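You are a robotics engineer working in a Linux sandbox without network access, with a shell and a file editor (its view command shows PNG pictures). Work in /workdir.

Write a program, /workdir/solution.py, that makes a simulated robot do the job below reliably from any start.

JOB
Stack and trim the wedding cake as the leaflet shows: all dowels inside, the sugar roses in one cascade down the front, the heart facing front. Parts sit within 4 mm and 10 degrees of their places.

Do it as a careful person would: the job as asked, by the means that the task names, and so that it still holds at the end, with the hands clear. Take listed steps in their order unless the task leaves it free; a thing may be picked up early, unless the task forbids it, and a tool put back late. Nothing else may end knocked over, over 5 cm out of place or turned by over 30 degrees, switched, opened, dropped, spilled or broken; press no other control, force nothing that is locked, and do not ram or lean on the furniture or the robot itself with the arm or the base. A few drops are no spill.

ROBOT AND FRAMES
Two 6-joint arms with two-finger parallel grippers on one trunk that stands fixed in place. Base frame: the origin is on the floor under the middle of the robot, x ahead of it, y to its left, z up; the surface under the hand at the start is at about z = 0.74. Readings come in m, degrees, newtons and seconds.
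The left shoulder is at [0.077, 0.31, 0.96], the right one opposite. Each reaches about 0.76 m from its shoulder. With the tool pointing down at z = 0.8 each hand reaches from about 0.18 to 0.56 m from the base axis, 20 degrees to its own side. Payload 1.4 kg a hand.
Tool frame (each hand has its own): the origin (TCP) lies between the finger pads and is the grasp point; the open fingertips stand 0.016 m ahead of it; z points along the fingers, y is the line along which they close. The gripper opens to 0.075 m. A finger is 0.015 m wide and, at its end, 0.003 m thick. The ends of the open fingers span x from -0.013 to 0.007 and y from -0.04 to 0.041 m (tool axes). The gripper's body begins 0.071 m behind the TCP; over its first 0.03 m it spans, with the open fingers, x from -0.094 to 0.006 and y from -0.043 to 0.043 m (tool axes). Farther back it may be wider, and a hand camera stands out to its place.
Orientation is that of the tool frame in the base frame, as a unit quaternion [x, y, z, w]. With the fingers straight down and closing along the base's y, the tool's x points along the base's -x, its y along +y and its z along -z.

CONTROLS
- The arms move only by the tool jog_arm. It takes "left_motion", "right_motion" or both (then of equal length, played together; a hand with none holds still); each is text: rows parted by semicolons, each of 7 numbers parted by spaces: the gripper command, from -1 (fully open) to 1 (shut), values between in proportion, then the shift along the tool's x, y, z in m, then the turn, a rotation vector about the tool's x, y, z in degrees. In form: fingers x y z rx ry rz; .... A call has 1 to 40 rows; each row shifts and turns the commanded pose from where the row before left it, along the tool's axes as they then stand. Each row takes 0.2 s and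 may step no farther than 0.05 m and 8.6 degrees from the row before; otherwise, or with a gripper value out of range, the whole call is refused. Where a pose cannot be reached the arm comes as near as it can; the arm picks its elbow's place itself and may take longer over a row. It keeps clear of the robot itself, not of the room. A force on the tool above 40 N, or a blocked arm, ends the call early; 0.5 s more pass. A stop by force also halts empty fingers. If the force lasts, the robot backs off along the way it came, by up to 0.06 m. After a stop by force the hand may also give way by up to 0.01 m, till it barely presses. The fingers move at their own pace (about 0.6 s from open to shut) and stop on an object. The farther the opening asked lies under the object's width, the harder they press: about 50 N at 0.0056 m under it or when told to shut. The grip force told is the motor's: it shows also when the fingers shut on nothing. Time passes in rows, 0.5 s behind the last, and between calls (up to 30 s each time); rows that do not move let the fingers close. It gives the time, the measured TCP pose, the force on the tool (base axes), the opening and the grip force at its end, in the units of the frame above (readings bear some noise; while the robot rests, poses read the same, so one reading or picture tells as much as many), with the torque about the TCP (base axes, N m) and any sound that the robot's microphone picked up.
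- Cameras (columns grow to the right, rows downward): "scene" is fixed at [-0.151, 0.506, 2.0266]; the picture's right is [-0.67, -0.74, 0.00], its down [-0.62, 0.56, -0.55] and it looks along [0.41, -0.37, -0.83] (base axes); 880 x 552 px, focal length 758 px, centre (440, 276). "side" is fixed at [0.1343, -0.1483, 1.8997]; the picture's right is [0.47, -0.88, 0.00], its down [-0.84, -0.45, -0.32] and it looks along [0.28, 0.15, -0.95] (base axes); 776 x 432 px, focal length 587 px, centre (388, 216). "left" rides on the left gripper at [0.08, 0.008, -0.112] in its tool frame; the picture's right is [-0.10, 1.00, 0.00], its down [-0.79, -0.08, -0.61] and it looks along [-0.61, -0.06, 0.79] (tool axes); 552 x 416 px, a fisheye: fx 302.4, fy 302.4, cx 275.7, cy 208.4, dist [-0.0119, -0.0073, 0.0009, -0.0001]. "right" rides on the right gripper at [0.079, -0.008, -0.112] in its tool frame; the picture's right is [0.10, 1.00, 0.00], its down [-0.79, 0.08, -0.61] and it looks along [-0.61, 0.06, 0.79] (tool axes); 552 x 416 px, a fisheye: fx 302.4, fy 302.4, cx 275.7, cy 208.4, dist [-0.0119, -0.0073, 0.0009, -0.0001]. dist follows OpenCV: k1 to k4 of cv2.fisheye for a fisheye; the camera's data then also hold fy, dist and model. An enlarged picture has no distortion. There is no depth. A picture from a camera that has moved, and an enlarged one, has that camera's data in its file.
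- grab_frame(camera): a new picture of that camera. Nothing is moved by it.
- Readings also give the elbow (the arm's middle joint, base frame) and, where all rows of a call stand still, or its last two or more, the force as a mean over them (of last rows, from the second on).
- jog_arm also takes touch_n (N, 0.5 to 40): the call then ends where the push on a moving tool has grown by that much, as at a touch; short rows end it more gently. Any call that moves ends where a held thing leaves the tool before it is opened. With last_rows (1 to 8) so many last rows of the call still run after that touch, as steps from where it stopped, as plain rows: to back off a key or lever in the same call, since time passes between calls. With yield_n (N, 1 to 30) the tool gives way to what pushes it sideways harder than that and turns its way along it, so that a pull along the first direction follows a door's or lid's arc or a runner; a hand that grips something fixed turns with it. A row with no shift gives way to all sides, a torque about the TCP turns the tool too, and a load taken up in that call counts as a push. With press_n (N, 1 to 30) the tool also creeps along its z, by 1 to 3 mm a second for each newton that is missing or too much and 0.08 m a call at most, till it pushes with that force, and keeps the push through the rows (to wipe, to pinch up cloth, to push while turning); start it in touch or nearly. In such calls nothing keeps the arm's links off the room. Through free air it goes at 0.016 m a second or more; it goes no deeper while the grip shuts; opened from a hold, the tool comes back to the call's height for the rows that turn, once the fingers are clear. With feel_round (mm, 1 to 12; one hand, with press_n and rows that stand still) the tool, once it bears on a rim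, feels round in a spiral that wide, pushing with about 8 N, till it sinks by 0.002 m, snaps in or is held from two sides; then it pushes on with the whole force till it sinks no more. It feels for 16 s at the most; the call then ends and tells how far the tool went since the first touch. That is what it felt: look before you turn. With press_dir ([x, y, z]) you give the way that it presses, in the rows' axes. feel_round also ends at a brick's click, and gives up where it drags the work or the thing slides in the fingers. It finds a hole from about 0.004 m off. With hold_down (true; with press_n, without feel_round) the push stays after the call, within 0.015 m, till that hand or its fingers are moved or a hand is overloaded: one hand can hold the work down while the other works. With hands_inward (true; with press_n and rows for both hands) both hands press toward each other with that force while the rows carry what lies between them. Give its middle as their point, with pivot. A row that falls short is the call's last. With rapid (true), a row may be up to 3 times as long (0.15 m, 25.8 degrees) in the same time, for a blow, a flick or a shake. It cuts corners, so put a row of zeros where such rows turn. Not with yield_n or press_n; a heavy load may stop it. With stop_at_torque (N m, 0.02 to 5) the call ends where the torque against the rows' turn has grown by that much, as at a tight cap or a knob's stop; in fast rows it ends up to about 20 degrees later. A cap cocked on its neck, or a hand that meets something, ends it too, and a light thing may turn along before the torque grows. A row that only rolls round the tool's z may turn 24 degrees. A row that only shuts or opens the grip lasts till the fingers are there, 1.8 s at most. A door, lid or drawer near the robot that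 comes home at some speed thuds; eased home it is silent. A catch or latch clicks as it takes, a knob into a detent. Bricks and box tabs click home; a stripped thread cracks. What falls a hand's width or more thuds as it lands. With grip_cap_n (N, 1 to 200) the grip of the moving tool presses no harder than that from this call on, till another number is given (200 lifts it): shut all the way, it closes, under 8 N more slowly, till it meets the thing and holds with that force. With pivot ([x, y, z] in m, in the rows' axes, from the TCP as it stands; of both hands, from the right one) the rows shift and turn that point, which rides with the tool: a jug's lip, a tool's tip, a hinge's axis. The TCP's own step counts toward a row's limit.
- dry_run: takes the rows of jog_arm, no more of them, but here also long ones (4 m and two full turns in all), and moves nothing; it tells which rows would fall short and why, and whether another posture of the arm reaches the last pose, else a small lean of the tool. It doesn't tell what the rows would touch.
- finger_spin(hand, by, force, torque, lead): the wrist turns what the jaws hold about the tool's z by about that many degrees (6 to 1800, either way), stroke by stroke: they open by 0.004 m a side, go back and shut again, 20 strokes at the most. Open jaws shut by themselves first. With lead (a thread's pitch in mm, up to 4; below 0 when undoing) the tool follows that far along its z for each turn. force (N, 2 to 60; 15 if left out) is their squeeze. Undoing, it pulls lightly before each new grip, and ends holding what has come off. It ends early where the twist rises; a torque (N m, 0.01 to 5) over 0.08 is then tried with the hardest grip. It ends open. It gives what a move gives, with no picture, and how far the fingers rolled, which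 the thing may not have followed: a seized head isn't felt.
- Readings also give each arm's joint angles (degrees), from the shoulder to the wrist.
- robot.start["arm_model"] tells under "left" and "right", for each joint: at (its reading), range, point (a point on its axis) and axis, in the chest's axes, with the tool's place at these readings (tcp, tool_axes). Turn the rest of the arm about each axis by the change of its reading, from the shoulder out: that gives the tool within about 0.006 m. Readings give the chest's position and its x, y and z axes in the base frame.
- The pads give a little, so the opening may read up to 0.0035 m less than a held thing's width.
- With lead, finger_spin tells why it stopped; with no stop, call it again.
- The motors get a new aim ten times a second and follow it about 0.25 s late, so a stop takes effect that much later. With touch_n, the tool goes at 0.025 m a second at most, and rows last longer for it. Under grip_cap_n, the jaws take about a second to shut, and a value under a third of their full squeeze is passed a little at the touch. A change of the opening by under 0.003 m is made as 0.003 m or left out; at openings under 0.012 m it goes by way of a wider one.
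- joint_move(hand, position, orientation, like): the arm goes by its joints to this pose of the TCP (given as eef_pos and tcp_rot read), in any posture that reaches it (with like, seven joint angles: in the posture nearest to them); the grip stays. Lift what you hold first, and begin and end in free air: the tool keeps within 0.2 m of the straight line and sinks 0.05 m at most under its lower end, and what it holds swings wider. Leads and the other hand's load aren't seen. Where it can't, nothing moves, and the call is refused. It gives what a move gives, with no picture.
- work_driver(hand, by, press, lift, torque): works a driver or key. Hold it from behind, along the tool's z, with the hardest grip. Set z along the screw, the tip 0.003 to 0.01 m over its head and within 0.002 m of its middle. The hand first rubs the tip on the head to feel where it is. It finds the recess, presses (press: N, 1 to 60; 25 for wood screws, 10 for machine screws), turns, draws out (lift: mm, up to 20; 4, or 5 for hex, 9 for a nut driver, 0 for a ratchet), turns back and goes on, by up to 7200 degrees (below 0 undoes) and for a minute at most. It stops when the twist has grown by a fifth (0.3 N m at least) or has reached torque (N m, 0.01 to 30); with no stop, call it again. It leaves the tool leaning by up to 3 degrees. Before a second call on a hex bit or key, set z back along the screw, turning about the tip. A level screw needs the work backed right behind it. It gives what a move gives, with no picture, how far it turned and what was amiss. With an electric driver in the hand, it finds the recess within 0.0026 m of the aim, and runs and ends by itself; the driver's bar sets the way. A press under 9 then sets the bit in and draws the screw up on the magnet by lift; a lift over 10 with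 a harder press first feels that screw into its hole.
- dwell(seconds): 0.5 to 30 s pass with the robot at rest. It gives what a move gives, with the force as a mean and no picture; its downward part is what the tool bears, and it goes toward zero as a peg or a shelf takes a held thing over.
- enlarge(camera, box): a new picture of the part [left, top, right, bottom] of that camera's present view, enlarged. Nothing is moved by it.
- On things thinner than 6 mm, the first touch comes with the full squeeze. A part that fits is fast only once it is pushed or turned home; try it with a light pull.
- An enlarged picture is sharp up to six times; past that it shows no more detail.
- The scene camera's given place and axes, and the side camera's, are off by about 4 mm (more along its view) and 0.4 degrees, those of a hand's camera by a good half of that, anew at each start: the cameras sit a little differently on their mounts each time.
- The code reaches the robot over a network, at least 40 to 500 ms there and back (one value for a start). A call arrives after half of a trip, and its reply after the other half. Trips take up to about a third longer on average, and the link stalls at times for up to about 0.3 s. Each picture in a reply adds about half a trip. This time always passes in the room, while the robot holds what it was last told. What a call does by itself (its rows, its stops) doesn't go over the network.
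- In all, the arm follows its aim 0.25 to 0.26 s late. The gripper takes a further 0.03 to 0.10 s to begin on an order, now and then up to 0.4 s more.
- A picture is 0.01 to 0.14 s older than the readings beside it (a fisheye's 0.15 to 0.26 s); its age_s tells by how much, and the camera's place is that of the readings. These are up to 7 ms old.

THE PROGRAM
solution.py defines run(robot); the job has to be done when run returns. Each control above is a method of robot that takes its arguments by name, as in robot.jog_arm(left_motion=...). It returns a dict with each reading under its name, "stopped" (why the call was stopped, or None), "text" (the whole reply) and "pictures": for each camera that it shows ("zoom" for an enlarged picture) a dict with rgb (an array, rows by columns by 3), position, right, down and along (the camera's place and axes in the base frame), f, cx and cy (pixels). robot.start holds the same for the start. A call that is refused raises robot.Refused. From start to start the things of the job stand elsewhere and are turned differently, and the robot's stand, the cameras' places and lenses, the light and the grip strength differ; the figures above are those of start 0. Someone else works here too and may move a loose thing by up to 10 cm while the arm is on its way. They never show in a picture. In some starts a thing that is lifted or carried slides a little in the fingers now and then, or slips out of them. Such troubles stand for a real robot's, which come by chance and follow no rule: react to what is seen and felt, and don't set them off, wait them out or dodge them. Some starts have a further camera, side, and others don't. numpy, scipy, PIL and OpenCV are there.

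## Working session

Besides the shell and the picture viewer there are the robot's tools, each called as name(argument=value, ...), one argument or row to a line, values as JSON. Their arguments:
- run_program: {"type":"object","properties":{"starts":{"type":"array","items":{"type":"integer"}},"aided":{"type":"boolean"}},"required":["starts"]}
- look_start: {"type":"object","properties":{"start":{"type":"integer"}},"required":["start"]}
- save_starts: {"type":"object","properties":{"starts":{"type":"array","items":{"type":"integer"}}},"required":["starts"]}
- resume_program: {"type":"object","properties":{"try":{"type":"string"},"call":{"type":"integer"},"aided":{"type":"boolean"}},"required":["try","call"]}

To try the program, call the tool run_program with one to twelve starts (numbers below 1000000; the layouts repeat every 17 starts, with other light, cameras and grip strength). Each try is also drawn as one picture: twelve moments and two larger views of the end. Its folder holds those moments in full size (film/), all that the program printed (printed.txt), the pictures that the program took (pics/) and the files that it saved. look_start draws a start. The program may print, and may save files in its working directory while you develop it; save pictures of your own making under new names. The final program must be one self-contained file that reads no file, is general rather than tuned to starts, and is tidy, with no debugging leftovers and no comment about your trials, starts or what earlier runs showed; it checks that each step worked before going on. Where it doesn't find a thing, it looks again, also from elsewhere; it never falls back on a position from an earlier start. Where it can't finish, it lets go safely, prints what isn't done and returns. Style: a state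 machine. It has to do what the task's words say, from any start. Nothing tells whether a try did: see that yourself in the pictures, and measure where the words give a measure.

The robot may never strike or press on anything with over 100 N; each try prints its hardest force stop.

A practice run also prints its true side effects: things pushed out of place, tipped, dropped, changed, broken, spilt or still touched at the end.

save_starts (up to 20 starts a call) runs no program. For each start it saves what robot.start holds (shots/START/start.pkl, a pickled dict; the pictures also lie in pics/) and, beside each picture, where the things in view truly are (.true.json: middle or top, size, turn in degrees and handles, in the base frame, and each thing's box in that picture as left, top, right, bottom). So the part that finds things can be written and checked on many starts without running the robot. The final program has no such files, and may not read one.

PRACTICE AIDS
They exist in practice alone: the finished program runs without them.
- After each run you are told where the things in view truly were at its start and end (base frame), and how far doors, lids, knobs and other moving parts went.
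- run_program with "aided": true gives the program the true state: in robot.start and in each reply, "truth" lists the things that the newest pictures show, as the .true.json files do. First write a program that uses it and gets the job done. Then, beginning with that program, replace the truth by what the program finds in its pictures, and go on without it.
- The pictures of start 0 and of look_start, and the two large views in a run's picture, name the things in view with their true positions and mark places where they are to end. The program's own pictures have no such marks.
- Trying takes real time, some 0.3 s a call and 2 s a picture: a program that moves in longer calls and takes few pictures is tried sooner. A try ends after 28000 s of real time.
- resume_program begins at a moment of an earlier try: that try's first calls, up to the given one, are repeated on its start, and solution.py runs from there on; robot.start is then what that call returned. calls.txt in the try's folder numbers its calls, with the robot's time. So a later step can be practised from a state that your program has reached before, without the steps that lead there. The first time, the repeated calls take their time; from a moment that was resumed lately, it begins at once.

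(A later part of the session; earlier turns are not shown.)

```bash
cd /workdir && cat src/g_arm.py
```

```text
# ----------------------------------------------------------------------------------------------
# The arms: kinematics, the shape of the hand, cameras and motion
# ----------------------------------------------------------------------------------------------
SHOULDER_OUT, UPPER_ARM, FOREARM, WRIST = 0.02, 0.26404, 0.25225, 0.0738
WRIST_TO_TCP = np.array([0.044, 0.0, 0.1664])
JOINT_LOW = np.array([-145, -86, 8, -73, -86, -116])
JOINT_HIGH = np.array([145, 116, 159, 100, 86, 116])
JOINT_GIVE = np.array([0.7, 0.7, 0.7, 3.0, 3.0, 3.0])    # degrees per newton metre
SWING_BACKLASH = 0.11
LINK_RADIUS = 0.045
WIDE_OPEN = 0.075


class Trouble(Exception):
    """A step did not work."""


def hand_pose(position, heading, lean):
    """Fingers that point down, leaning forward along the heading, and close along a level line."""
    return upright(position, heading) @ pose(axes=turned([0, 180 - lean, 0]))


def heading_and_lean(tool):
    heading = np.degrees(np.arctan2(-tool[0, 1], tool[1, 1]))
    return heading, np.degrees(np.arctan2(tool[:3, 2] @ polar(1, heading), -tool[2, 2]))


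def joints_of(root, tools):
    """Swing, lift, elbow bend, wrist pitch, wrist yaw and roll for one or many tool poses."""
    across, along = tools[..., :3, 0], tools[..., :3, 2]
    wrist = tools[..., :3, 3] - tools[..., :3, :3] @ WRIST_TO_TCP - root
    swing = np.arctan2(wrist[..., 1], wrist[..., 0])
    out = polar(1, np.degrees(swing))
    yaw = np.arcsin((along * np.cross(UP, out)).sum(-1))
    slope = np.arctan2((along * out).sum(-1), along[..., 2]) % (2 * np.pi)
    level = np.cos(slope)[..., None] * out - np.sin(slope)[..., None] * UP
    roll = np.arctan2((across * np.cross(along, level)).sum(-1), (across * level).sum(-1))
    ahead = length(wrist[..., :2]) - SHOULDER_OUT - WRIST * np.sin(slope)
    above = wrist[..., 2] - WRIST * np.cos(slope)
    bend = np.arccos(np.clip((ahead ** 2 + above ** 2 - UPPER_ARM ** 2 - FOREARM ** 2) / (2 * UPPER_ARM * FOREARM), -1, 1))
    lift = np.arctan2(ahead, above) - np.arctan2(FOREARM * np.sin(bend), UPPER_ARM + FOREARM * np.cos(bend))
    return np.degrees(np.stack([swing, lift, bend, slope - lift - bend, yaw, roll], -1))


def links_of(root, joints):
    """The frames at the elbow, at the wrist's two joints and at the TCP."""
    swing, lift, bend, pitch, yaw, roll = joints
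    frames = [upright(root, swing) @ pose([SHOULDER_OUT, 0, 0])]
    for angle, link in ((lift, UPPER_ARM), (bend, FOREARM), (pitch, WRIST)):
        frames.append(frames[-1] @ pose(axes=turned([0, angle, 0])) @ pose(link * UP))
    return [*frames[1:], frames[-1] @ pose(axes=turned([-yaw, 0, 0]) @ turned(roll * UP)) @ pose(WRIST_TO_TCP)]


def tool_of(root, joints):
    return links_of(root, joints)[-1]


def sag(root, joints, weight):
    """The angles by which a weight in the fingers pulls the joints back."""
    levers = np.array([tool_of(root, joints + step)[2, 3] for step in np.degrees(1e-4) * np.eye(6)]) - tool_of(root, joints)[2, 3]
    return JOINT_GIVE * weight * levers / 1e-4


def between(start, end, shift, turn):
    """Poses from after the start up to the end, no farther apart than the given shift and turn."""
    way, twist = end[:3, 3] - start[:3, 3], turn_of(start[:3, :3].T @ end[:3, :3])
    count = int(max(length(way) / shift, length(twist) / turn)) + 1
    return [pose(start[:3, 3] + share * way, start[:3, :3] @ turned(share * twist)) for share in np.arange(1, count + 1) / count]


def gripper_model(opening):
    """The gripper as its own camera sees it."""
    tip = [(5.3, 0.2, 16), (5.3, 3.2, 16), (-6.7, 0.2, 16), (-6.7, 2, 16)]
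    waist = [(6, 0.2, -10), (6, 7, -10), (-32, 1.5, -10), (-32, 5, -10)]
    root = [(6, 22.7, -48), (6, 1, -62), (6, 26.5, -62), (-90, 8, -62), (-90, 9, -62)]
    fingers = [Solid((MM * np.array(piece) + [0, opening / 2, 0]) * [1, side, 1])
               for side in (-1, 1) for piece in (tip + waist, waist + root)]
    return Model([*fingers, Solid(boxed([(110, 110, -62), (110, 110, -100)]) - [0.044, 0, 0], 0)])


def gripper_balls(opening):
    """Balls (x, y, z, radius) that stand for the fingers, the gripper's body, its camera and the wrist."""
    finger = MM * np.array([(x, y, z, 0) for z, near, far, thick in
                            ((16, 6, -6, 3), (5, 6, -16, 5), (-8, 6, -27, 7), (-22, 6, -40, 12), (-36, 6, -53, 18), (-48, 6, -68, 24), (-58, 6, -93, 27))
                            for x, y in ((near, 0), (near, thick), (far, 0), (far, 2 + thick / 3))])
    body = [(x, y, -80, 18) for x in (-78, -44, -10) for y in (-32, 0, 32)]
    body += [(82, 0, -114, 28), (50, 0, -122, 15), (20, 0, -128, 15), (-44, 0, -120, 42), (-44, 0, -170, 48), (-44, 0, -220, 52)]
    return np.vstack([(finger + [0, opening / 2, 0, 0]) * [1, side, 1, 1] for side in (-1, 1)] + [MM * np.array(body)])


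def link_balls(root, tools):
    """For each tool pose, the middles of balls that stand for the motor that juts out of the wrist, and for the forearm."""
    swing, lift, bend, pitch = np.moveaxis(joints_of(root, tools)[..., :4], -1, 0)

    def way(slope):
        return polar(np.sin(np.radians(slope)), swing, np.cos(np.radians(slope)))

    wrist = tools[..., :3, 3] - tools[..., :3, :3] @ WRIST_TO_TCP
    forearm = [wrist - WRIST * way(lift + bend + pitch) - back * way(lift + bend) for back in (0, 0.06, 0.12)]
    return np.stack([wrist + 0.062 * way(lift + bend + pitch - 90), *forearm], -2)


class Camera:
    """A camera that is fixed in the room."""

    pose = np.eye(4)
    slack = (0.004, 0.5)

    def __init__(self, robot, name):
        self.robot, self.name = robot, name
        self.lens = View(robot.start["pictures"][name])

    def look(self, at=None, radius=None):
        """A new picture, enlarged around a point if one is given."""
        if at is None:
            view = View(self.robot.grab_frame(camera=self.name)["pictures"][self.name])
        else:
            local, size = carry(inverse(self.pose), at), self.lens.size
            half = np.clip(self.lens.f * radius / length(local - self.lens.eye), 40, size.min() / 2 - 1)
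            middle = np.clip(self.lens.project(local), half, size - half)
            box = [int(edge) for edge in (*(middle - half), *(middle + half))]
            view = View(self.robot.enlarge(camera=self.name, box=box)["pictures"]["zoom"])
        view.eye, view.axes = self.lens.eye, self.lens.axes
        view.move(self.pose)
        return view


class Arm(Camera):
    """An arm with its gripper and camera.

    The readings are off by some degrees and millimetres. What the camera tells about that is kept
    as a correction, so that `pose` and all goals are true poses in the base frame.
    """

    slack = (0.015, 3.0)

    def __init__(self, robot, name):
        super().__init__(robot, name)
        self.root = np.add(robot.start["chest position"], [*robot.start["arm_model"][name]["point"][0][:2], 0])
        self.shift, self.twist = np.zeros(3), np.eye(3)
        self.parts, self.grip, self.load = [], -1.0, 0.0
        self.swing = None
        self.lead = np.outer([-1, 1], [0.3, 1.0, 0.6, 0.5, 0.42, 0.3])
        self.take(robot.start)
        self.command = self.motors
        self.lens.move(inverse(self.reading))

    def take(self, reply):
        axes = Rotation.from_quat(reply[self.name + "_tcp_rot"]).as_matrix()
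        self.motors = pose(reply[self.name + "_eef_pos"], axes)
        swing = joints_of(self.root, self.motors)[0]
        self.swing = swing if self.swing is None else np.clip(self.swing, swing - SWING_BACKLASH, swing + SWING_BACKLASH)
        self.reading = upright(self.root, self.swing - swing) @ pose(-self.root) @ self.motors
        self.opening, self.squeeze = reply[self.name + "_grip_width"], reply[self.name + "_finger_force"]

    @property
    def pose(self):
        return pose(self.reading[:3, 3] + self.shift, self.reading[:3, :3] @ self.twist)

    def as_read(self, tool):
        return pose(tool[:3, 3] - self.shift, tool[:3, :3] @ self.twist.T)

    def correct(self, matrix):
        true = matrix @ self.pose
        self.shift, self.twist = true[:3, 3] - self.reading[:3, 3], self.reading[:3, :3].T @ true[:3, :3]

    def calibrate(self):
        """Finds the camera's true place on the hand from the fingers in its picture."""
        view = self.look()
        view.move(inverse(self.pose))
        fingers, quality = fit(view, gripper_model(self.opening), np.eye(4), (0.002,) * 3 + (0.25,) * 3, 0.006)
        if quality > 0.45:
            self.lens.move(inverse(fingers))
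        return quality > 0.45

    def gripper(self):
        return gripper_model(self.opening).moved(self.pose)

    def balls(self):
        """The hand and what it holds, in the tool's frame."""
        corners = [point for part in self.parts for solid in part.whole().moved(part.offset).solids
                   for point in solid.points[::1 + len(solid.points) // 24]]
        return np.vstack([gripper_balls(self.opening), *([*corner, 0] for corner in corners)])

    def bulk(self, tool=None):
        """The room that the hand and the forearm take up."""
        tool = self.pose if tool is None else tool
        around, balls = unit(np.array(list(itertools.product((-1, 0, 1), repeat=3)))), gripper_balls(self.opening)
        forearm = [frame[:3, 3] + 0.04 * around for frame in links_of(self.root, joints_of(self.root, tool))[:2]]
        return Model([Solid(carry(tool, balls[:, None, :3] + balls[:, None, 3:] * around)), Solid(forearm)])

    def rows(self, commands):
        """The text of a motion from the present commanded pose through these."""
        changes = [inverse(before) @ after for before, after in zip([self.command, *commands], commands)]
        rows = [" ".join(f"{value:.6f}" for value in (self.grip, *change[:3, 3], *turn_of(change[:3, :3]))) for change in changes]
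        return {self.name + "_motion": "; ".join(rows)}

    def can_go(self, *goals):
        """Asks the robot whether the arm would get through the goals without meeting the trunk or the other arm."""
        return "fall short" not in self.robot.dry_run(**self.rows([self.as_read(goal) for goal in goals]))["text"]

    def jog(self, commands, **options):
        """Sends the commanded poses as rows. Returns why the call was stopped, if it was."""
        steps = [step for before, after in zip([self.command, *commands], commands) for step in between(before, after, 0.048, 8.3)]
        for first in range(0, len(steps), 40):
            reply = self.robot.jog_arm(**self.rows(steps[first:first + 40]), **options)
            self.take(reply)
            if reply["stopped"] or "commanded pose is now" in reply["text"] or "out of reach" in reply["text"]:
                self.command = self.motors
                return reply["stopped"] or "fell short"
            self.command = steps[first:first + 40][-1]
        return None

    def go(self, *goals, pace=0.03, free=True):
        """Moves in straight lines through the goals, by at most `pace` metres a row.

        Each joint trails its command by an angle that depends on the load and on the way it turns. The
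        commands lead by that angle, which is learnt from the moves that end in free air.
        """
        path = [self.reading]
        for goal in goals:
            path += between(path[-1], self.as_read(goal), pace, 200 * pace)
        angles = joints_of(self.root, np.array(path))
        lead, anchor, way, commands = self.trail(), angles[0], np.zeros(6, int), []
        for before, after in zip(angles, angles[1:]):
            turning = abs(after - anchor) > 0.05
            way, anchor = np.where(turning, np.sign(after - anchor), way).astype(int), np.where(turning, after, anchor)
            lead = np.where(turning, self.lead[(way + 1) // 2, range(6)], np.clip(lead, *self.lead))
            commands += [joints + lead + sag(self.root, joints, self.load) for joints in ([after] if commands else [before, after])]
        commands += commands[-1:] * (4 if pace > 0.012 else 2)    # so that even the next picture shows the arm at rest
        stopped = self.jog([tool_of(self.root, np.clip(joints, JOINT_LOW, JOINT_HIGH)) for joints in commands])
        if free and not stopped:
            self.learn(way, abs(angles[-1] - angles[0]).max() > 4)
        return stopped

    def trail(self):
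        now = joints_of(self.root, self.reading)
        return joints_of(self.root, self.command) - now - sag(self.root, now, self.load)

    def learn(self, way, far):
        trail = self.trail()
        for joint in np.flatnonzero(way):
            side = (way[joint] + 1) // 2
            error = trail[joint] - self.lead[side, joint]
            self.lead[side, joint] += 0.7 * error
            self.lead[1 - side, joint] += 0.4 * error * far
            play = np.clip(self.lead[1, joint] - self.lead[0, joint], 0.3, 3.5)
            self.lead[1 - side, joint] = self.lead[side, joint] - way[joint] * play

    def open(self, opening):
        self.grip = float(np.clip(1 - 2 * opening / WIDE_OPEN, -1, 1))
        self.jog([self.command])

    def close(self, force):
        self.grip = 1.0
        self.jog([self.command], grip_cap_n=force)

    def hold(self, part, offset):
        """Notes that the fingers have taken the part."""
        part.put(offset, self)
        gripped = abs(polar(1, [45, 135]) @ offset[1, :3]) > 0.7
        part.reshape(np.where(gripped, self.opening / PEG_DIAGONAL, part.scales))
        self.load = part.weight

    def release(self, offset, carrier=None):
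        """Notes that the part has left the fingers, and where it is now (None: unknown)."""
        part, self.load = self.parts[0], 0.0
        part.reshape(np.where(part.scales < 0.9, np.minimum(part.scales + SPRINGS_BACK, 1), part.scales))
        part.put(offset, carrier)

    def wait(self, seconds):
        self.take(self.robot.dwell(seconds=seconds))
```

```bash
cd /workdir && cat src/j_work.py
```

```text
# ----------------------------------------------------------------------------------------------
# The work
# ----------------------------------------------------------------------------------------------
MOST_SETBACKS = 8    # for one step of the leaflet
LOOKOUTS = [(0.3, 0.2, 1.08, -15, 25), (0.27, 0.44, 1.06, 20, 18), (0.22, 0.3, 1.04, -35, 20), (0.4, 0.38, 1.05, -40, 28)]


class Job:
    """A state machine: each state is a method that does one step, checks it and returns the next state."""

    def __init__(self, robot):
        self.robot, self.world = robot, World()
        self.arms = [Arm(robot, "left"), Arm(robot, "right")]
        fixed = [Camera(robot, name) for name in ("scene", "side") if name in robot.start["pictures"]]
        self.watch = Watch(self.world, fixed, self.arms)
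        self.todo, self.missing = self.world.leaflet_steps(), []
        self.arm = self.part = self.hold = self.slot = self.grasp = self.spin = self.origin = None
        self.entries, self.unchecked = 0, False

    def run(self, state):
        while state is not None:
            try:
                state = state()
            except (Trouble, self.robot.Refused) as trouble:
                print(f"In step '{state.__name__}': {trouble}.")
                self.world.setbacks += 1
                over = self.world.setbacks - MOST_SETBACKS
                state = self.recover if over <= 0 else self.give_up if over <= 2 else self.report

    # Moves

    def other(self, arm):
        return self.arms[1 - self.arms.index(arm)]

    def obstacles(self, arm):
        other = self.other(arm)
        return sum((part.placed() for part in other.parts), self.world.obstacles() + other.bulk())

    def move(self, arm, *goals, **options):
        """Returns whether the arm went all the way."""
        joints = joints_of(arm.root, arm.as_read(goals[-1]))
        if np.any((joints < JOINT_LOW - 4) | (joints > JOINT_HIGH + 4)):
            raise Trouble(f"the {arm.name} arm cannot reach so far")
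        stopped = arm.go(*goals, **options) or ""
        self.check_grip()
        if "force" in stopped or "block" in stopped:
            raise Trouble(f"the {arm.name} arm has met something")
        return not stopped

    def check_grip(self):
        """A part that slips out right at its slot may have gone home; elsewhere it has to be found anew."""
        arm, part, slot = self.arm, self.part, self.slot
        if arm is not None and arm.parts and arm.opening < 0.5 * self.hold.width:
            miss = part.foot - slot.mouth if slot.host is not None else np.ones(3)
            if length(miss[:2]) < 0.008 and (miss[2] < 0 or not slot.is_hole):
                self.count_as_set()
            else:
                arm.release(None)
            raise Trouble(f"the {part.name} has slipped out of the fingers")

    def count_as_set(self):
        """From now on the part's front is that of its seat, however it was spun."""
        self.arm.release(self.slot.seat, self.slot.host)
        self.part.reshape(self.part.scales[::-1] if self.spin % 180 else self.part.scales)
        self.unchecked = True

    def travel(self, arm, goal, pace=0.035, lowest=0.0):
        pace = min(pace, 0.02) if arm.load else pace
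        for _ in range(3):
            if self.move(arm, *plan_route(arm, goal, self.obstacles(arm), lowest), pace=pace):
                return
        raise Trouble(f"the {arm.name} arm does not get there")

    def near(self, arm, goal, target):
        self.travel(arm, plan_standoff(arm, goal, self.obstacles(arm), target))

    def hover(self, arm, x, y, z, heading, lean, lowest=0.0):
        """Goes to a pose that is given for the left hand, and mirrored for the right."""
        side = np.sign(arm.root[1])
        goal = hand_pose([x, y * side, z], heading * side, lean)
        if length(goal[:3, 3] - arm.pose[:3, 3]) > 0.02 or abs(heading_and_lean(arm.pose)[0] - heading * side) > 10:
            self.travel(arm, goal, lowest=lowest)

    def rest(self, arm, lowest=0.0):
        self.hover(arm, 0.27, 0.44, 1.04, -25, 15, lowest)

    def rest_both(self, lowest=0.0):
        """The hand that is less far out makes way first."""
        for arm in sorted(self.arms, key=lambda arm: length((arm.pose[:3, 3] - arm.root)[:2])):
            self.rest(arm, lowest)

    def post(self, watcher):
        """Brings the free hand to where it sees the slot from the side."""
        watcher.open(WIDE_OPEN)
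        for goal in plan_posts(self.world, watcher, self.slot, self.arm, self.tool_over(self.slot.depth)):
            route = plan_route(watcher, goal, self.obstacles(watcher))
            if watcher.can_go(*route):
                self.move(watcher, *route, pace=0.035)
                return
        raise Trouble(f"the {watcher.name} arm has no place to watch from")

    def tool_over(self, height):
        """The tool pose that holds the part so high over its seat."""
        return raised(self.slot.pose @ upright((0, 0, 0), self.spin), height) @ inverse(self.part.offset)

    def steer(self, height, **options):
        """Brings the part's foot so high over the slot's mouth; a small turn is not worth the play that it stirs up."""
        goal = self.tool_over(self.slot.depth + height)
        if length(turn_of(goal[:3, :3].T @ self.arm.pose[:3, :3])) < 2.2:
            goal = pose(self.slot.mouth + height * UP - self.part.foot) @ self.arm.pose
        self.move(self.arm, goal, **options)

    def miss(self, rough=False):
        """Looks with both hands how far the part's foot is from the slot's mouth."""
        part, slot = self.part, self.slot
        self.watch.see_together(self.arm, self.other(self.arm), part, slot, rough)
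        miss = part.foot - slot.mouth
        note('miss', miss * 1000, 'tilt %.1f yaw %.1f' % (tilt_of(part.pose), wrap(yaw_of(part.pose) - yaw_of(slot.pose) - self.spin)))
        return miss

    def squeeze(self):
        """Presses a tier's peg harder step by step, till it gives as much as it can without a dent."""
        arm, width = self.arm, self.hold.width

        def firm():
            return arm.opening < width + (0.0001 if arm.squeeze > 5.2 else -0.0003)

        arm.wait(1)
        for force in np.arange(7.4, 13, 0.5):
            arm.close(force)
            if not firm():
                arm.wait(1)
            if firm():
                break
        arm.close(max(force - 0.5, 7.4))    # the fingers stay where they are, but no longer follow as the cake yields

    # States

    def prepare(self):
        """Finds the cameras' places on the hands, and takes a first look before anything moves."""
        for arm in self.arms:
            arm.calibrate()
        self.watch.survey(self.world.unknown(), [*self.watch.fixed, *self.arms])
        return self.survey

    def survey(self):
        """Looks for the things whose place is not known, if need be from several places."""
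        world, watch = self.world, self.watch
        self.rest_both(1.02)
        watch.survey(world.unknown(), [*watch.fixed, *self.arms])
        for lookout, arm in itertools.product(LOOKOUTS, self.arms):
            if world.unknown():
                self.hover(arm, *lookout, lowest=1.06)
                watch.survey(world.unknown(), [arm, *watch.fixed])
                self.rest(arm, 1.06)
        if world.unknown():
            raise Trouble("not found: " + ", ".join(thing.name for thing in world.unknown()))
        if world.leaflet.offset is None:
            watch.place_leaflet()
        return self.choose

    def choose(self):
        """Picks the part, the arm and the grasp for the leaflet's next step."""
        if not self.todo:
            return self.finish
        world, slot = self.world, self.todo[0]
        plan = best_move(world, self.arms, world.spare(slot.kind), slot)
        if plan.cost > 3 and "dowel" not in slot.kind:
            alike = [later for later in self.todo[1:] if (later.kind, later.host) == (slot.kind, slot.host)]
            stops = [alike] if slot.is_hole else free_spots(world, plan.part)
            plan = plan_detour(world, self.arms, plan.part, slot, stops, min(plan.cost - 1.5, 20)) or plan
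        if np.isinf(plan.cost):
            if not plan.part.base.is_reference:
                plan.part.base.put(None)
            raise Trouble(f"no arm can bring the {slot}")
        self.arm, self.part, self.hold, self.slot, self.grasp, self.spin = plan[1:]
        note('plan', self.slot.kind, self.slot is slot, self.arm.name, '%.1f' % plan.cost, np.array(heading_and_lean(self.part.pose @ self.grasp)), self.spin)
        return self.approach

    def approach(self):
        """Brings the hand near the part, and looks whether it is still where it was."""
        arm, part = self.arm, self.part
        self.rest(self.other(arm))
        expected = part.pose
        self.near(arm, raised(part.pose @ self.grasp, part.height - part.rise - self.hold.height + 0.045), part.foot)
        self.watch.locate(arm, part.base)
        moved = length(part.place - expected[:3, 3]) > 0.025 or length(turn_of((inverse(expected) @ part.pose)[:3, :3])) > 12
        return self.choose if moved or part.name != self.slot.kind else self.grip

    def grip(self):
        """Brings the fingers around the part under the eye of their camera, closes them and lifts."""
        arm, part = self.arm, self.part
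        goal = part.pose @ self.grasp
        arm.open(self.hold.opening)
        self.travel(arm, raised(goal, 0.025), 0.02)
        self.watch.register(arm, part.base)
        for tries, height in enumerate((0.007, 0, 0, 0, 0, 0, 0, 0, 0)):
            self.move(arm, raised(goal, height), pace=0.01)
            self.watch.register(arm, part.base)
            miss = (inverse(goal) @ arm.pose)[:3, 3]
            note('grasp miss', miss * 1000)
            if np.all(abs(miss) < np.array([0.002, 0.0013, 0.002]) + 0.0002 * tries):
                break
        else:
            raise Trouble(f"the fingers do not get around the {part.name}")
        arm.close(self.hold.force)
        if part.soft:
            self.squeeze()
        if arm.opening < 0.7 * self.hold.width:
            raise Trouble(f"the fingers have missed the {part.name}")
        self.origin = Slot(part.name, None, part.pose) if part.carrier is None else next(free_spots(self.world, part))[0]
        offset = inverse(arm.pose) @ part.pose
        offset[1, 3] -= (offset @ self.grasp)[1, 3]
        arm.hold(part, offset)
        self.move(arm, raised(arm.pose, 0.012 if self.slot.host is None else 0.03), pace=0.01, free=False)
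        return self.set_down if self.slot.host is None else self.carry

    def set_down(self):
        """Stands the part on the table, turned so that it can be taken up better."""
        arm = self.arm
        if length(self.slot.pose[:3, 3] - self.part.place) > 0.03:
            self.travel(arm, self.tool_over(0.02))
        else:
            turn = heading_and_lean(self.tool_over(0))[0] - heading_and_lean(arm.pose)[0]
            self.move(arm, *[nudged(self.part.pose, [0, 0, 0, 0, 0, share * turn]) @ inverse(self.part.offset) for share in (1 / 3, 2 / 3)],
                      self.tool_over(0.012))
        self.move(arm, self.tool_over(0.001), pace=0.005, free=False)
        return self.release

    def carry(self):
        """Brings the part over its slot, and the other hand to where it sees that from the side."""
        arm, watcher, slot = self.arm, self.other(self.arm), self.slot
        self.rest(watcher)
        self.near(arm, self.tool_over(slot.depth + 0.025), slot.mouth)
        self.watch.locate(arm, self.world.large)
        self.post(watcher)
        self.watch.locate(watcher, self.world.large)
        self.miss(rough=True)
        self.travel(arm, self.tool_over(slot.depth + 0.012), 0.015)
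        self.miss(rough=True)
        self.entries = 0
        return self.align

    def align(self):
        """Steers till the part's foot is seen just over the mouth."""
        for tries in range(12):
            self.steer(0.004, pace=0.006)
            miss = self.miss()
            if length(miss[:2]) < (0.0008 if self.slot.is_hole else 0.001) + 0.0001 * tries and miss[2] < 0.007:
                return self.enter
        raise Trouble(f"the {self.part.name} does not come to rest over its place")

    def enter(self):
        """Lowers the part a little way, and looks whether it goes in."""
        way_in = min(0.008, self.slot.depth - self.slot.let_go)
        self.steer(-way_in, pace=0.004, free=False)
        miss = self.miss()
        if self.part.soft and miss[2] < -0.001 + 0.0001 * self.entries and length(miss[:2]) < 0.002:
            return self.release
        if not self.part.soft and miss[2] < -0.5 * way_in and length(miss[:2]) < 0.0025:
            return self.seat
        self.entries += 1
        if self.entries > 4:
            raise Trouble(f"the {self.part.name} does not go in")
        self.steer(0.008, pace=0.006, free=False)
        self.miss()
        return self.align

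    def seat(self):
        """Lowers the part till the hole or the peg guides it for good."""
        slot = self.slot
        self.steer(slot.let_go - slot.depth, pace=0.005, free=False)
        if self.part.foot[2] > slot.mouth[2] - 0.65 * (slot.depth - slot.let_go):
            raise Trouble(f"the {self.part.name} sticks")
        return self.release

    def release(self):
        """Opens the fingers, on a tier gently so that it slides down its peg, and draws the hand back."""
        arm, part, slot = self.arm, self.part, self.slot
        if part.soft:
            arm.open(arm.opening + 0.0005)
        arm.open(max(self.hold.width + 0.009, 0.03) if slot.is_hole else self.hold.opening)
        self.count_as_set()
        self.move(arm, plan_retreat(arm, self.obstacles(arm)), pace=0.015)
        return self.check

    def check(self):
        """Looks whether the part has come to rest on its seat. If it stands too high or the wrong way round, it is set anew."""
        arm, part, slot = self.arm, self.part, self.slot
        self.unchecked = False
        if slot.host is None:
            self.watch.locate(arm, part)
            return self.choose
        seen = self.watch.off_seat([self.other(arm), arm, *self.watch.fixed], part, slot)
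        self.rest(self.other(arm))
        if seen is None:
            self.rest(arm)
            seen = self.watch.off_seat([*self.watch.fixed, *self.arms], part, slot)
        if seen is None and part.footprint is not None:
            part.put(None)
            raise Trouble(f"the {part.name} is not on its place")
        height, turn = seen or (0.0, 0)
        if height > 0.003 or turn:
            part.put(slot.seat @ upright(height * UP, turn), slot.host)
            raise Trouble(f"the {part.name} " + ("faces the wrong way" if turn else f"stands {height / MM:.0f} mm too high"))
        if slot is self.todo[0]:
            self.missing += [] if seen else [slot]
            self.todo.pop(0)
            part.done, self.world.setbacks = True, 0
        return self.choose

    def recover(self):
        """Goes on with a part that is still held, now and then by way of a new grip; else clears the hand and looks around anew."""
        arm, part, slot = self.arm, self.part, self.slot
        if arm is not None and arm.parts:
            height = 0.012 if slot.host is None else np.clip(slot.mouth[2] + 0.02 - part.foot[2], 0.005, 0.05)
            arm.go(raised(arm.pose, height), pace=0.01, free=False)
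            if slot.host is not None and part.footprint is not None and self.world.setbacks % 3 == 0:
                self.rest(self.other(arm))
                self.slot, self.spin = self.origin, 0
            elif slot.host is not None:
                self.spin = plan_spin(self.world, arm, part, self.hold, slot, self.spin)
            return self.set_down if self.slot.host is None else self.carry
        if arm is not None and gaps(self.obstacles(arm), arm.pose, arm.balls()) < 0.03:
            arm.open(max(arm.opening, self.hold.opening))
            arm.go(plan_retreat(arm, self.obstacles(arm)), pace=0.015)
        if arm is not None:
            arm.open(WIDE_OPEN)
        return self.check if self.unchecked else self.survey

    def give_up(self):
        """Lowers a part that is still held onto the table, near where it came from."""
        arm = self.arm
        if arm is not None and arm.parts:
            self.slot = self.origin
            self.spin = plan_spin(self.world, arm, self.part, self.hold, self.slot, 0)
            arm.go(raised(arm.pose, 0.04), pace=0.01, free=False)
            self.rest(self.other(arm))
            self.set_down()
            self.release()
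        return self.finish

    def finish(self):
        self.rest_both()
        return self.report

    def report(self):
        left = ", ".join(map(str, self.missing + self.todo))
        print(f"Not done: {left}." if left else "The cake is finished.")


def run(robot):
    job = Job(robot)
    job.run(job.prepare)
```

```bash
cd /workdir && cat src/i_see.py src/f_find.py
```

```text
# ----------------------------------------------------------------------------------------------
# Keeping track of the things
# ----------------------------------------------------------------------------------------------
class Watch:
    """Updates the world, and the arms' corrections, from pictures."""

    def __init__(self, world, fixed, arms):
        self.world, self.fixed, self.arms = world, fixed, arms

    def screened(self, view, thing):
        """The view without the parts in which a hand, its load or a nearer thing may hide the thing."""
        distance = np.inf if thing.offset is None else length((thing.base.place - view.eye)[:2])
        models = [other.placed() for other in self.world.standing(thing.base)
                  if length((other.place - view.eye)[:2]) < distance and other is not self.world.leaflet]
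        loads = [part.placed() for arm in self.arms for part in arm.parts]
        return view.behind(models + loads + [arm.gripper() for arm in self.arms])

    def search(self, camera, view, thing, centre, span):
        """Looks for the thing around a point. Returns whether it was found."""
        for guess in likely_poses(self.screened(view, thing), thing, centre, span, 3):
            bulk = thing.whole().bulk()
            small = bulk * view.f / length(guess[:3, 3] - view.eye) < 70
            closer = camera.look(carry(guess, thing.model.solids[0].middle), 1.5 * bulk) if small else view
            clear = self.screened(closer, thing)
            placed, quality = best_pose(clear, thing, guess, camera.slack)
            in_view = clear.shows(clear.project(thing.whole().moved(placed).edges(clear.eye, 0.004)[0])).mean()
            if quality > thing.sure and in_view > 0.45 and tilt_of(placed @ inverse(thing.fall_at(placed))) < 3 * camera.slack[1] + 1:
                self.accept(camera, closer, thing, placed)
                return True
        return False

    def accept(self, camera, view, thing, placed):
        """Things rest squarely on the table: any tilt or wrong height in what a hand's camera sees is the arm's."""
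        eye, fall = carry(camera.pose, camera.lens.eye), thing.fall_at(placed)
        placed = placed @ inverse(fall)
        level = pose(eye) @ pose(axes=turned(unit(np.cross(placed[:3, 2], UP)) * tilt_of(placed))) @ pose(-eye)
        level = raised(level, TABLE + thing.rise - (level @ placed)[2, 3])
        seen = level @ placed
        if camera in self.arms:
            camera.correct(level)
        if thing.offset is not None and not tilt_of(fall):
            turn = yaw_of(seen) - yaw_of(thing.pose)
            seen = seen @ upright((0, 0, 0), wrap(turn, thing.period) - turn)
        thing.put(upright(seen[:3, 3], yaw_of(seen)) @ fall)
        if thing is self.world.block:
            view = copy.copy(view)
            view.move(level)
            self.sort_roses(view)

    def survey(self, things, cameras):
        """Looks for the things all over the table, with one camera after the other."""
        for camera in cameras:
            missing = [thing for thing in things if thing.offset is None and thing.footprint is not None]
            view = camera.look() if missing else None
            for thing in missing:
                before = camera.pose
                if self.search(camera, view, thing, (0.5, 0.0), 0.68):
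                    view.move(camera.pose @ inverse(before))

    def place_leaflet(self):
        """The leaflet only has to be kept clear of; if no camera shows it, that goes for all the room close behind the cake."""
        cake, leaflet = self.world.large.place, self.world.leaflet
        for camera in (*self.fixed, *self.arms):
            placed, quality = find_leaflet(camera.look(), leaflet, cake)
            if quality > 0.75:
                return leaflet.put(placed)
        return leaflet.put(upright([cake[0] + 0.18, cake[1], TABLE]))

    def locate(self, arm, thing):
        """Finds a standing thing from where the hand is, also if it has been moved."""
        view, before = arm.look(), thing.pose
        clear, shift = self.screened(view, thing), 0.008 + 0.045 * length(thing.place - view.eye)
        placed, quality = seek(clear, thing.whole(), [before], (shift,) * 3 + (3,) * 3)
        if not thing.is_reference:
            placed, quality = best_turn(clear, thing, placed, arm.slack)
        if quality > thing.sure and thing.is_reference:
            arm.correct(before @ inverse(placed))
        elif quality > thing.sure:
            self.accept(arm, view, thing, placed)
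        elif thing.is_reference:
            any(self.search(camera, camera.look(), thing, thing.place, 0.16) for camera in (*self.fixed, arm))
            if length(thing.place - before[:3, 3]) > 0.025:
                raise Trouble(f"the {thing.name} has been moved")
            thing.put(before)
            raise Trouble(f"the {thing.name} is not in sight")
        elif not self.search(arm, view, thing, thing.place, 0.16):
            thing.put(None)
            raise Trouble(f"the {thing.name} is not where it was")

    def register(self, arm, thing):
        """Corrects the arm's pose by a thing that it has just located."""
        view = self.screened(arm.look(), thing)
        placed, quality = fit(view, thing.whole(), thing.pose, (0.004,) * 3 + (1.0,) * 3, 0.005)
        if quality < thing.sure:
            placed, quality = best_of((placed, quality), seek(view, thing.whole(), [thing.pose], (0.006,) * 3 + (1.5,) * 3))
        if quality < 0.75 * thing.sure:
            raise Trouble(f"the {thing.name} is not in sight")
        arm.correct(thing.pose @ inverse(placed))

    def orbit(self, arm, view, tier):
        """The round cake looks alike from all sides: only the holes tell how far around it the hand is."""
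        view = self.screened(view, tier)
        placed = fit(view, self.world.cake_around(tier).moved(inverse(tier.pose)), tier.pose, (0.004,) * 3 + (1.0, 1.0, 0.1), 0.006)[0]
        placed = placed @ upright((0, 0, 0), turn_by_holes(view, tier, placed, np.arange(-10, 10.1, 0.25)))
        note('orbit', arm.name, '%.1f' % yaw_of(placed @ inverse(tier.pose)))
        return tier.pose @ inverse(placed)

    def see_together(self, holder, watcher, part, slot, rough):
        """Corrects the poses of both arms, and the part's place in the fingers, by how both see it over the cake."""
        at = (part.foot + slot.mouth) / 2 + 0.25 * part.height * UP
        radius = max(0.7 * part.height, 0.05, 1.7 * part.radius) + 0.6 * length(part.foot - slot.mouth) + 0.015 * rough
        views = [holder.look() if part.soft else holder.look(at, radius), watcher.look(at, radius)]
        if rough and slot.is_hole:
            for arm, view, error in [(arm, view, self.orbit(arm, view, slot.host)) for arm, view in zip((holder, watcher), views)]:
                arm.correct(error)
                view.move(error)
        bare = [view.behind([arm.gripper() for arm in self.arms], 0.001) for view in views]
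        cake, tool, axis = self.world.cake_around(slot.host), holder.pose, pose(slot.host.place)
        spread, around = ((0.004,) * 3 + (2.0,) * 3, 2.0) if rough else ((0.002,) * 3 + (0.7,) * 3, 0.3)
        soft = 0.02 if part.soft else 1e-6
        sight = unit(part.foot - bare[1].eye)    # the watcher cannot tell well how far off the part is along this line

        def settle(offset):
            sights = [(view.behind([part.model.moved(tool @ offset)], 0.003 if rough else 0.001), cake) for view in bare]
            sights += [(view, part.model + cake.moved(inverse(tool @ offset), 0)) for view in bare]

            def changes(values):
                hand = axis @ upright((0, 0, 0), values[18]) @ inverse(axis) @ nudged(tool, values) @ inverse(tool)
                return hand, nudged(axis, values[6:]) @ inverse(axis), nudged(np.eye(4), values[12:]) @ offset, 1 + values[19:21]

            def place(values):
                hand, eye, grasp, scales = changes(values)
                held = tool @ grasp @ stretched(scales)
                return [inverse(hand), inverse(eye), held, inverse(eye) @ pose(values[21] * sight) @ hand @ held]

            spreads = (*spread, 0.002, 0.002, 0.002, 0.3, 0.3, around, 0.0015, 0.0005, 0.0015, 1, 3, 1, around, soft, soft, 0.004)
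            reach = np.array([0.008, 0.003, 0.005, 0.008] if rough else [0.004, 0.003, 0.004, 0.004])
            values, qualities = adjust(sights, place, spreads, reach)
            return qualities, changes(values)

        qualities, found = settle(part.offset)
        for index, pivot, play in ((1, (0, 1, 0), (0.008, 0.0005, 0.008, 1, 5, 1)), (0, (0, 0, 1), (0.0005, 0.002, 0.0005, 4, 1, 4))):
            if qualities[2 + index] < 0.7:    # the part may have slid or turned in the fingers
                view = copy.copy(bare[index])
                view.move(inverse(tool))
                turns = [pose(axes=turned(np.multiply(pivot, angle))) for angle in (0, -6, 6, -12, 12, -20, 20, -30, 30)]
                start = part.offset if index else found[2]
                trial = settle(seek(view, part.model.moved(start), turns[:9 if index else 5], play)[0] @ start)
                note('SEEK', index, qualities * 10, trial[0] * 10)
                if trial[0].sum() > qualities.sum() + 0.15:
                    qualities, found = trial
        _ST['both'] = qualities, found  # note(
        if np.any(qualities < ([0.35, 0.35, 0.1, 0.1] if rough else [0.35, 0.35, 0.3, 0.6 * part.sure])):
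            raise Trouble(f"the {part.name} is not seen over the cake")
        holder.correct(found[0])
        watcher.correct(found[1])
        part.put(found[2], holder).reshape(part.scales * found[3])

    def off_seat(self, cameras, part, slot):
        """How high a part that was let go stands over its seat and by what right angle it is turned from it.

        None if none of the cameras sees it there. A dowel that is all the way in does not show.
        """
        cake = self.world.large
        for camera in cameras:
            view = camera.look(slot.mouth, max(0.06, 1.7 * part.radius))
            clear = self.screened(view, cake)
            placed, quality = fit(clear, cake.whole(), cake.pose, (0.002,) * 3 + (0.3,) * 3, 0.004)
            if quality < cake.sure:
                placed = best_of((placed, quality), seek(clear, cake.whole(), [cake.pose], (0.008,) * 3 + (1.0,) * 3))[0]
            view.move(cake.pose @ inverse(placed))
            view, trials = view.behind([arm.gripper() for arm in self.arms]), []
            for height, turn in itertools.product(np.arange(0, slot.depth + 0.004, 0.004), range(0, part.period, 90)):
                guess = slot.pose @ upright(height * UP, turn)
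                model = part.model + slot.host.model.moved(inverse(guess) @ slot.host.pose, 0)
                placed, quality = fit(view, model, guess, (0.0005, 0.0005, 0.002, 0.5, 0.5, 2), 0.003)
                trials.append((placed, quality - 0.1 * bool(turn), turn))
            placed, quality, turn = best_of(*trials)
            height = placed[2, 3] - slot.pose[2, 3]
            note('heights', np.array([t[1] for t in trials[:9]]) * 10, 'best %.2f at %.1f yaw %.1f' % (quality, 1000 * height, wrap(yaw_of(placed) - yaw_of(slot.pose))), camera.name)
            if quality > (0.85 if height > 0.003 or turn else 0.5) * part.sure:
                if part.soft:
                    self.measure_dents(view, part, placed)
                return height, turn
            if "dowel" in part.name:
                return 0.0, 0
        note('UNSEEN')
        return None

    @staticmethod
    def measure_dents(view, tier, placed):
        """A tier stays a little narrower where it was gripped, and its holes move with that."""
        values, (quality,) = adjust([(view, tier.model)], lambda values: [nudged(placed, values) @ stretched(1 + values[6:])],
                                    (0.0007, 0.0007, 0.0005, 0.3, 0.3, 2, 0.02, 0.02), 0.005)
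        note('dents', tier.scales * 100, tier.scales * (1 + values[6:]) * 100, 'q %.2f' % quality)
        if quality > tier.sure:
            tier.reshape(tier.scales * (1 + values[6:]))

    def sort_roses(self, view):
        """Names the roses in the flower block by their colour; the two that look most so are pink."""
        roses = self.world.roses
        for rose in set(roses) & set(self.world.block.parts):
            spots = carry(rose.pose, lathe([(3, 40), (6, 39)], sides=6))
            rose.pinkness += np.mean((view.likeness("pink", spots) - view.likeness("blue", spots)) * view.shows(view.project(spots)))
        for rank, rose in enumerate(sorted(roses, key=lambda rose: -rose.pinkness)):
            rose.name = "pink rose" if rank < 2 else "blue rose"


# ----------------------------------------------------------------------------------------------
# Finding a standing thing in a picture
# ----------------------------------------------------------------------------------------------
def likely_poses(view, thing, centre, span, count):
    """Poses on the table at which the thing's footprint is filled with its colour and the ground around it is not."""
    cell = 0.004
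    steps = np.arange(-span, span, cell)
    ground = np.stack(np.meshgrid(centre[0] + steps, centre[1] + steps, [TABLE + thing.rise], indexing="ij"), -1)[:, :, 0]
    levels = [ground + rim[0, 2] * UP for rim in thing.footprint]
    shown = np.all([view.shows(view.project(level)) for level in levels], 0).astype(float)
    filled = shown * np.min([view.likeness(thing.colour, level) for level in levels], 0)
    covered = (filled + shown * (1 - np.max([view.likeness("blue", level) for level in levels], 0))) / 2
    rim = thing.footprint[0]
    half = int(length(rim[:, :2]).max() / cell) + 6
    yaws = np.arange(0, 180, 10) if thing.holes == [] and thing.period == 360 else np.zeros(1)
    scores = []
    for yaw in yaws:
        inner = np.zeros((2 * half + 1,) * 2, np.uint8)
        corners = carry(upright((0, 0, 0), yaw), rim)[:, 1::-1] / cell + half
        cv2.fillPoly(inner, [corners.round().astype(np.int32)], 1)
        outer = cv2.dilate(inner, np.ones((9, 9))) - cv2.dilate(inner, np.ones((3, 3)))
        means = []
        for zone, image in ((inner, filled), (outer, covered)):
            total, area = (cv2.filter2D(layer, -1, zone.astype(float), borderType=cv2.BORDER_CONSTANT) for layer in (image, shown))
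            means.append(total / np.maximum(area, 0.6 * zone.sum()))
        scores.append(means[0] - means[1])
    best, poses = np.max(scores, 0), []
    while len(poses) < count and best.max() > 0.25:
        at = np.unravel_index(best.argmax(), best.shape)
        poses.append(upright(ground[at], yaws[np.argmax([score[at] for score in scores])]))
        best[length(ground - ground[at]) < 0.04] = 0
    return poses


def turn_by_holes(view, tier, placed, turns):
    """Which of the turns about its own axis brings a tier's open holes onto spots that are darker than their surroundings."""
    cover = Model([solid for part in tier.parts for solid in part.whole().moved(part.offset).solids if solid.middle[2] > 0])
    holes = [(hole, diameter) for hole, diameter in tier.holes if cover.clearance(hole[None])[0] > 0.004]
    if not holes:
        return 0.0
    view = view.behind([cover.moved(placed)])
    rings = np.array([[lathe([(share * diameter, 0)], hole, 8) for share in (0.25, 0.8)] for hole, diameter in holes])
    pixels = view.project(np.array([carry(placed @ upright((0, 0, 0), turn) @ stretched(tier.scales), rings) for turn in turns]))
    bright, shown = view.tones(pixels)[0], view.shows(pixels)
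    darkness = ramp(np.median(bright[:, :, 1], -1) - bright[:, :, 0].mean(-1), 0.06, 0.4) * shown[:, :, 0].all(-1)
    return turns[np.argmax(darkness.sum(1) - 0.1 * (turns / turns.max()) ** 2)]


def best_turn(view, thing, placed, slack):
    """Tries the turns about its own axis that the thing's outline does not tell apart."""
    if thing.is_reference:
        turns = [turn_by_holes(view, thing, placed, np.arange(-40, 41))]
    elif thing.holes:
        turns = [0, turn_by_holes(view, thing, placed, np.arange(-180, 180))]
    else:
        turns = range(0, thing.period, 15) if thing.period < 360 and not tilt_of(thing.fall_at(placed)) else [0]
    spread = (0.005, 0.005, slack[0], slack[1], slack[1], 8)
    return best_of(*(fit(view, thing.whole(), placed @ upright((0, 0, 0), turn), spread, 0.004) for turn in turns))


def best_pose(view, thing, guess, slack):
    """The pose near a guess that the picture confirms best, and how well.

    slack: how far the camera may be from where it is thought to be (metres, degrees).
    """
    model, spread = thing.whole(), (0.012, 0.012, slack[0], slack[1], slack[1], 10)
    if thing.colour == "cream":
        return best_turn(view, thing, seek(view, Model(model.solids), [guess], spread)[0], slack)
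    if not thing.falls:
        return seek(view, model, [guess, guess @ upright((0, 0, 0), 180)], spread)
    return best_of(*(seek(view, model, guess @ thing.stances(fall), spread) for fall in (np.eye(4), *thing.falls)))


def find_leaflet(view, leaflet, cake):
    """The leaflet stands behind the cake and faces the robot."""
    trials = [fit(view, leaflet.model, upright([cake[0] + back, cake[1] + aside, TABLE], yaw), (0.03, 0.03, 0.003, 0.3, 0.3, 10), 0.03)
              for back in (0.18, 0.22, 0.26) for aside in (-0.12, -0.06, 0, 0.06, 0.12) for yaw in (-8, 8)]
    return best_of(*trials)
```

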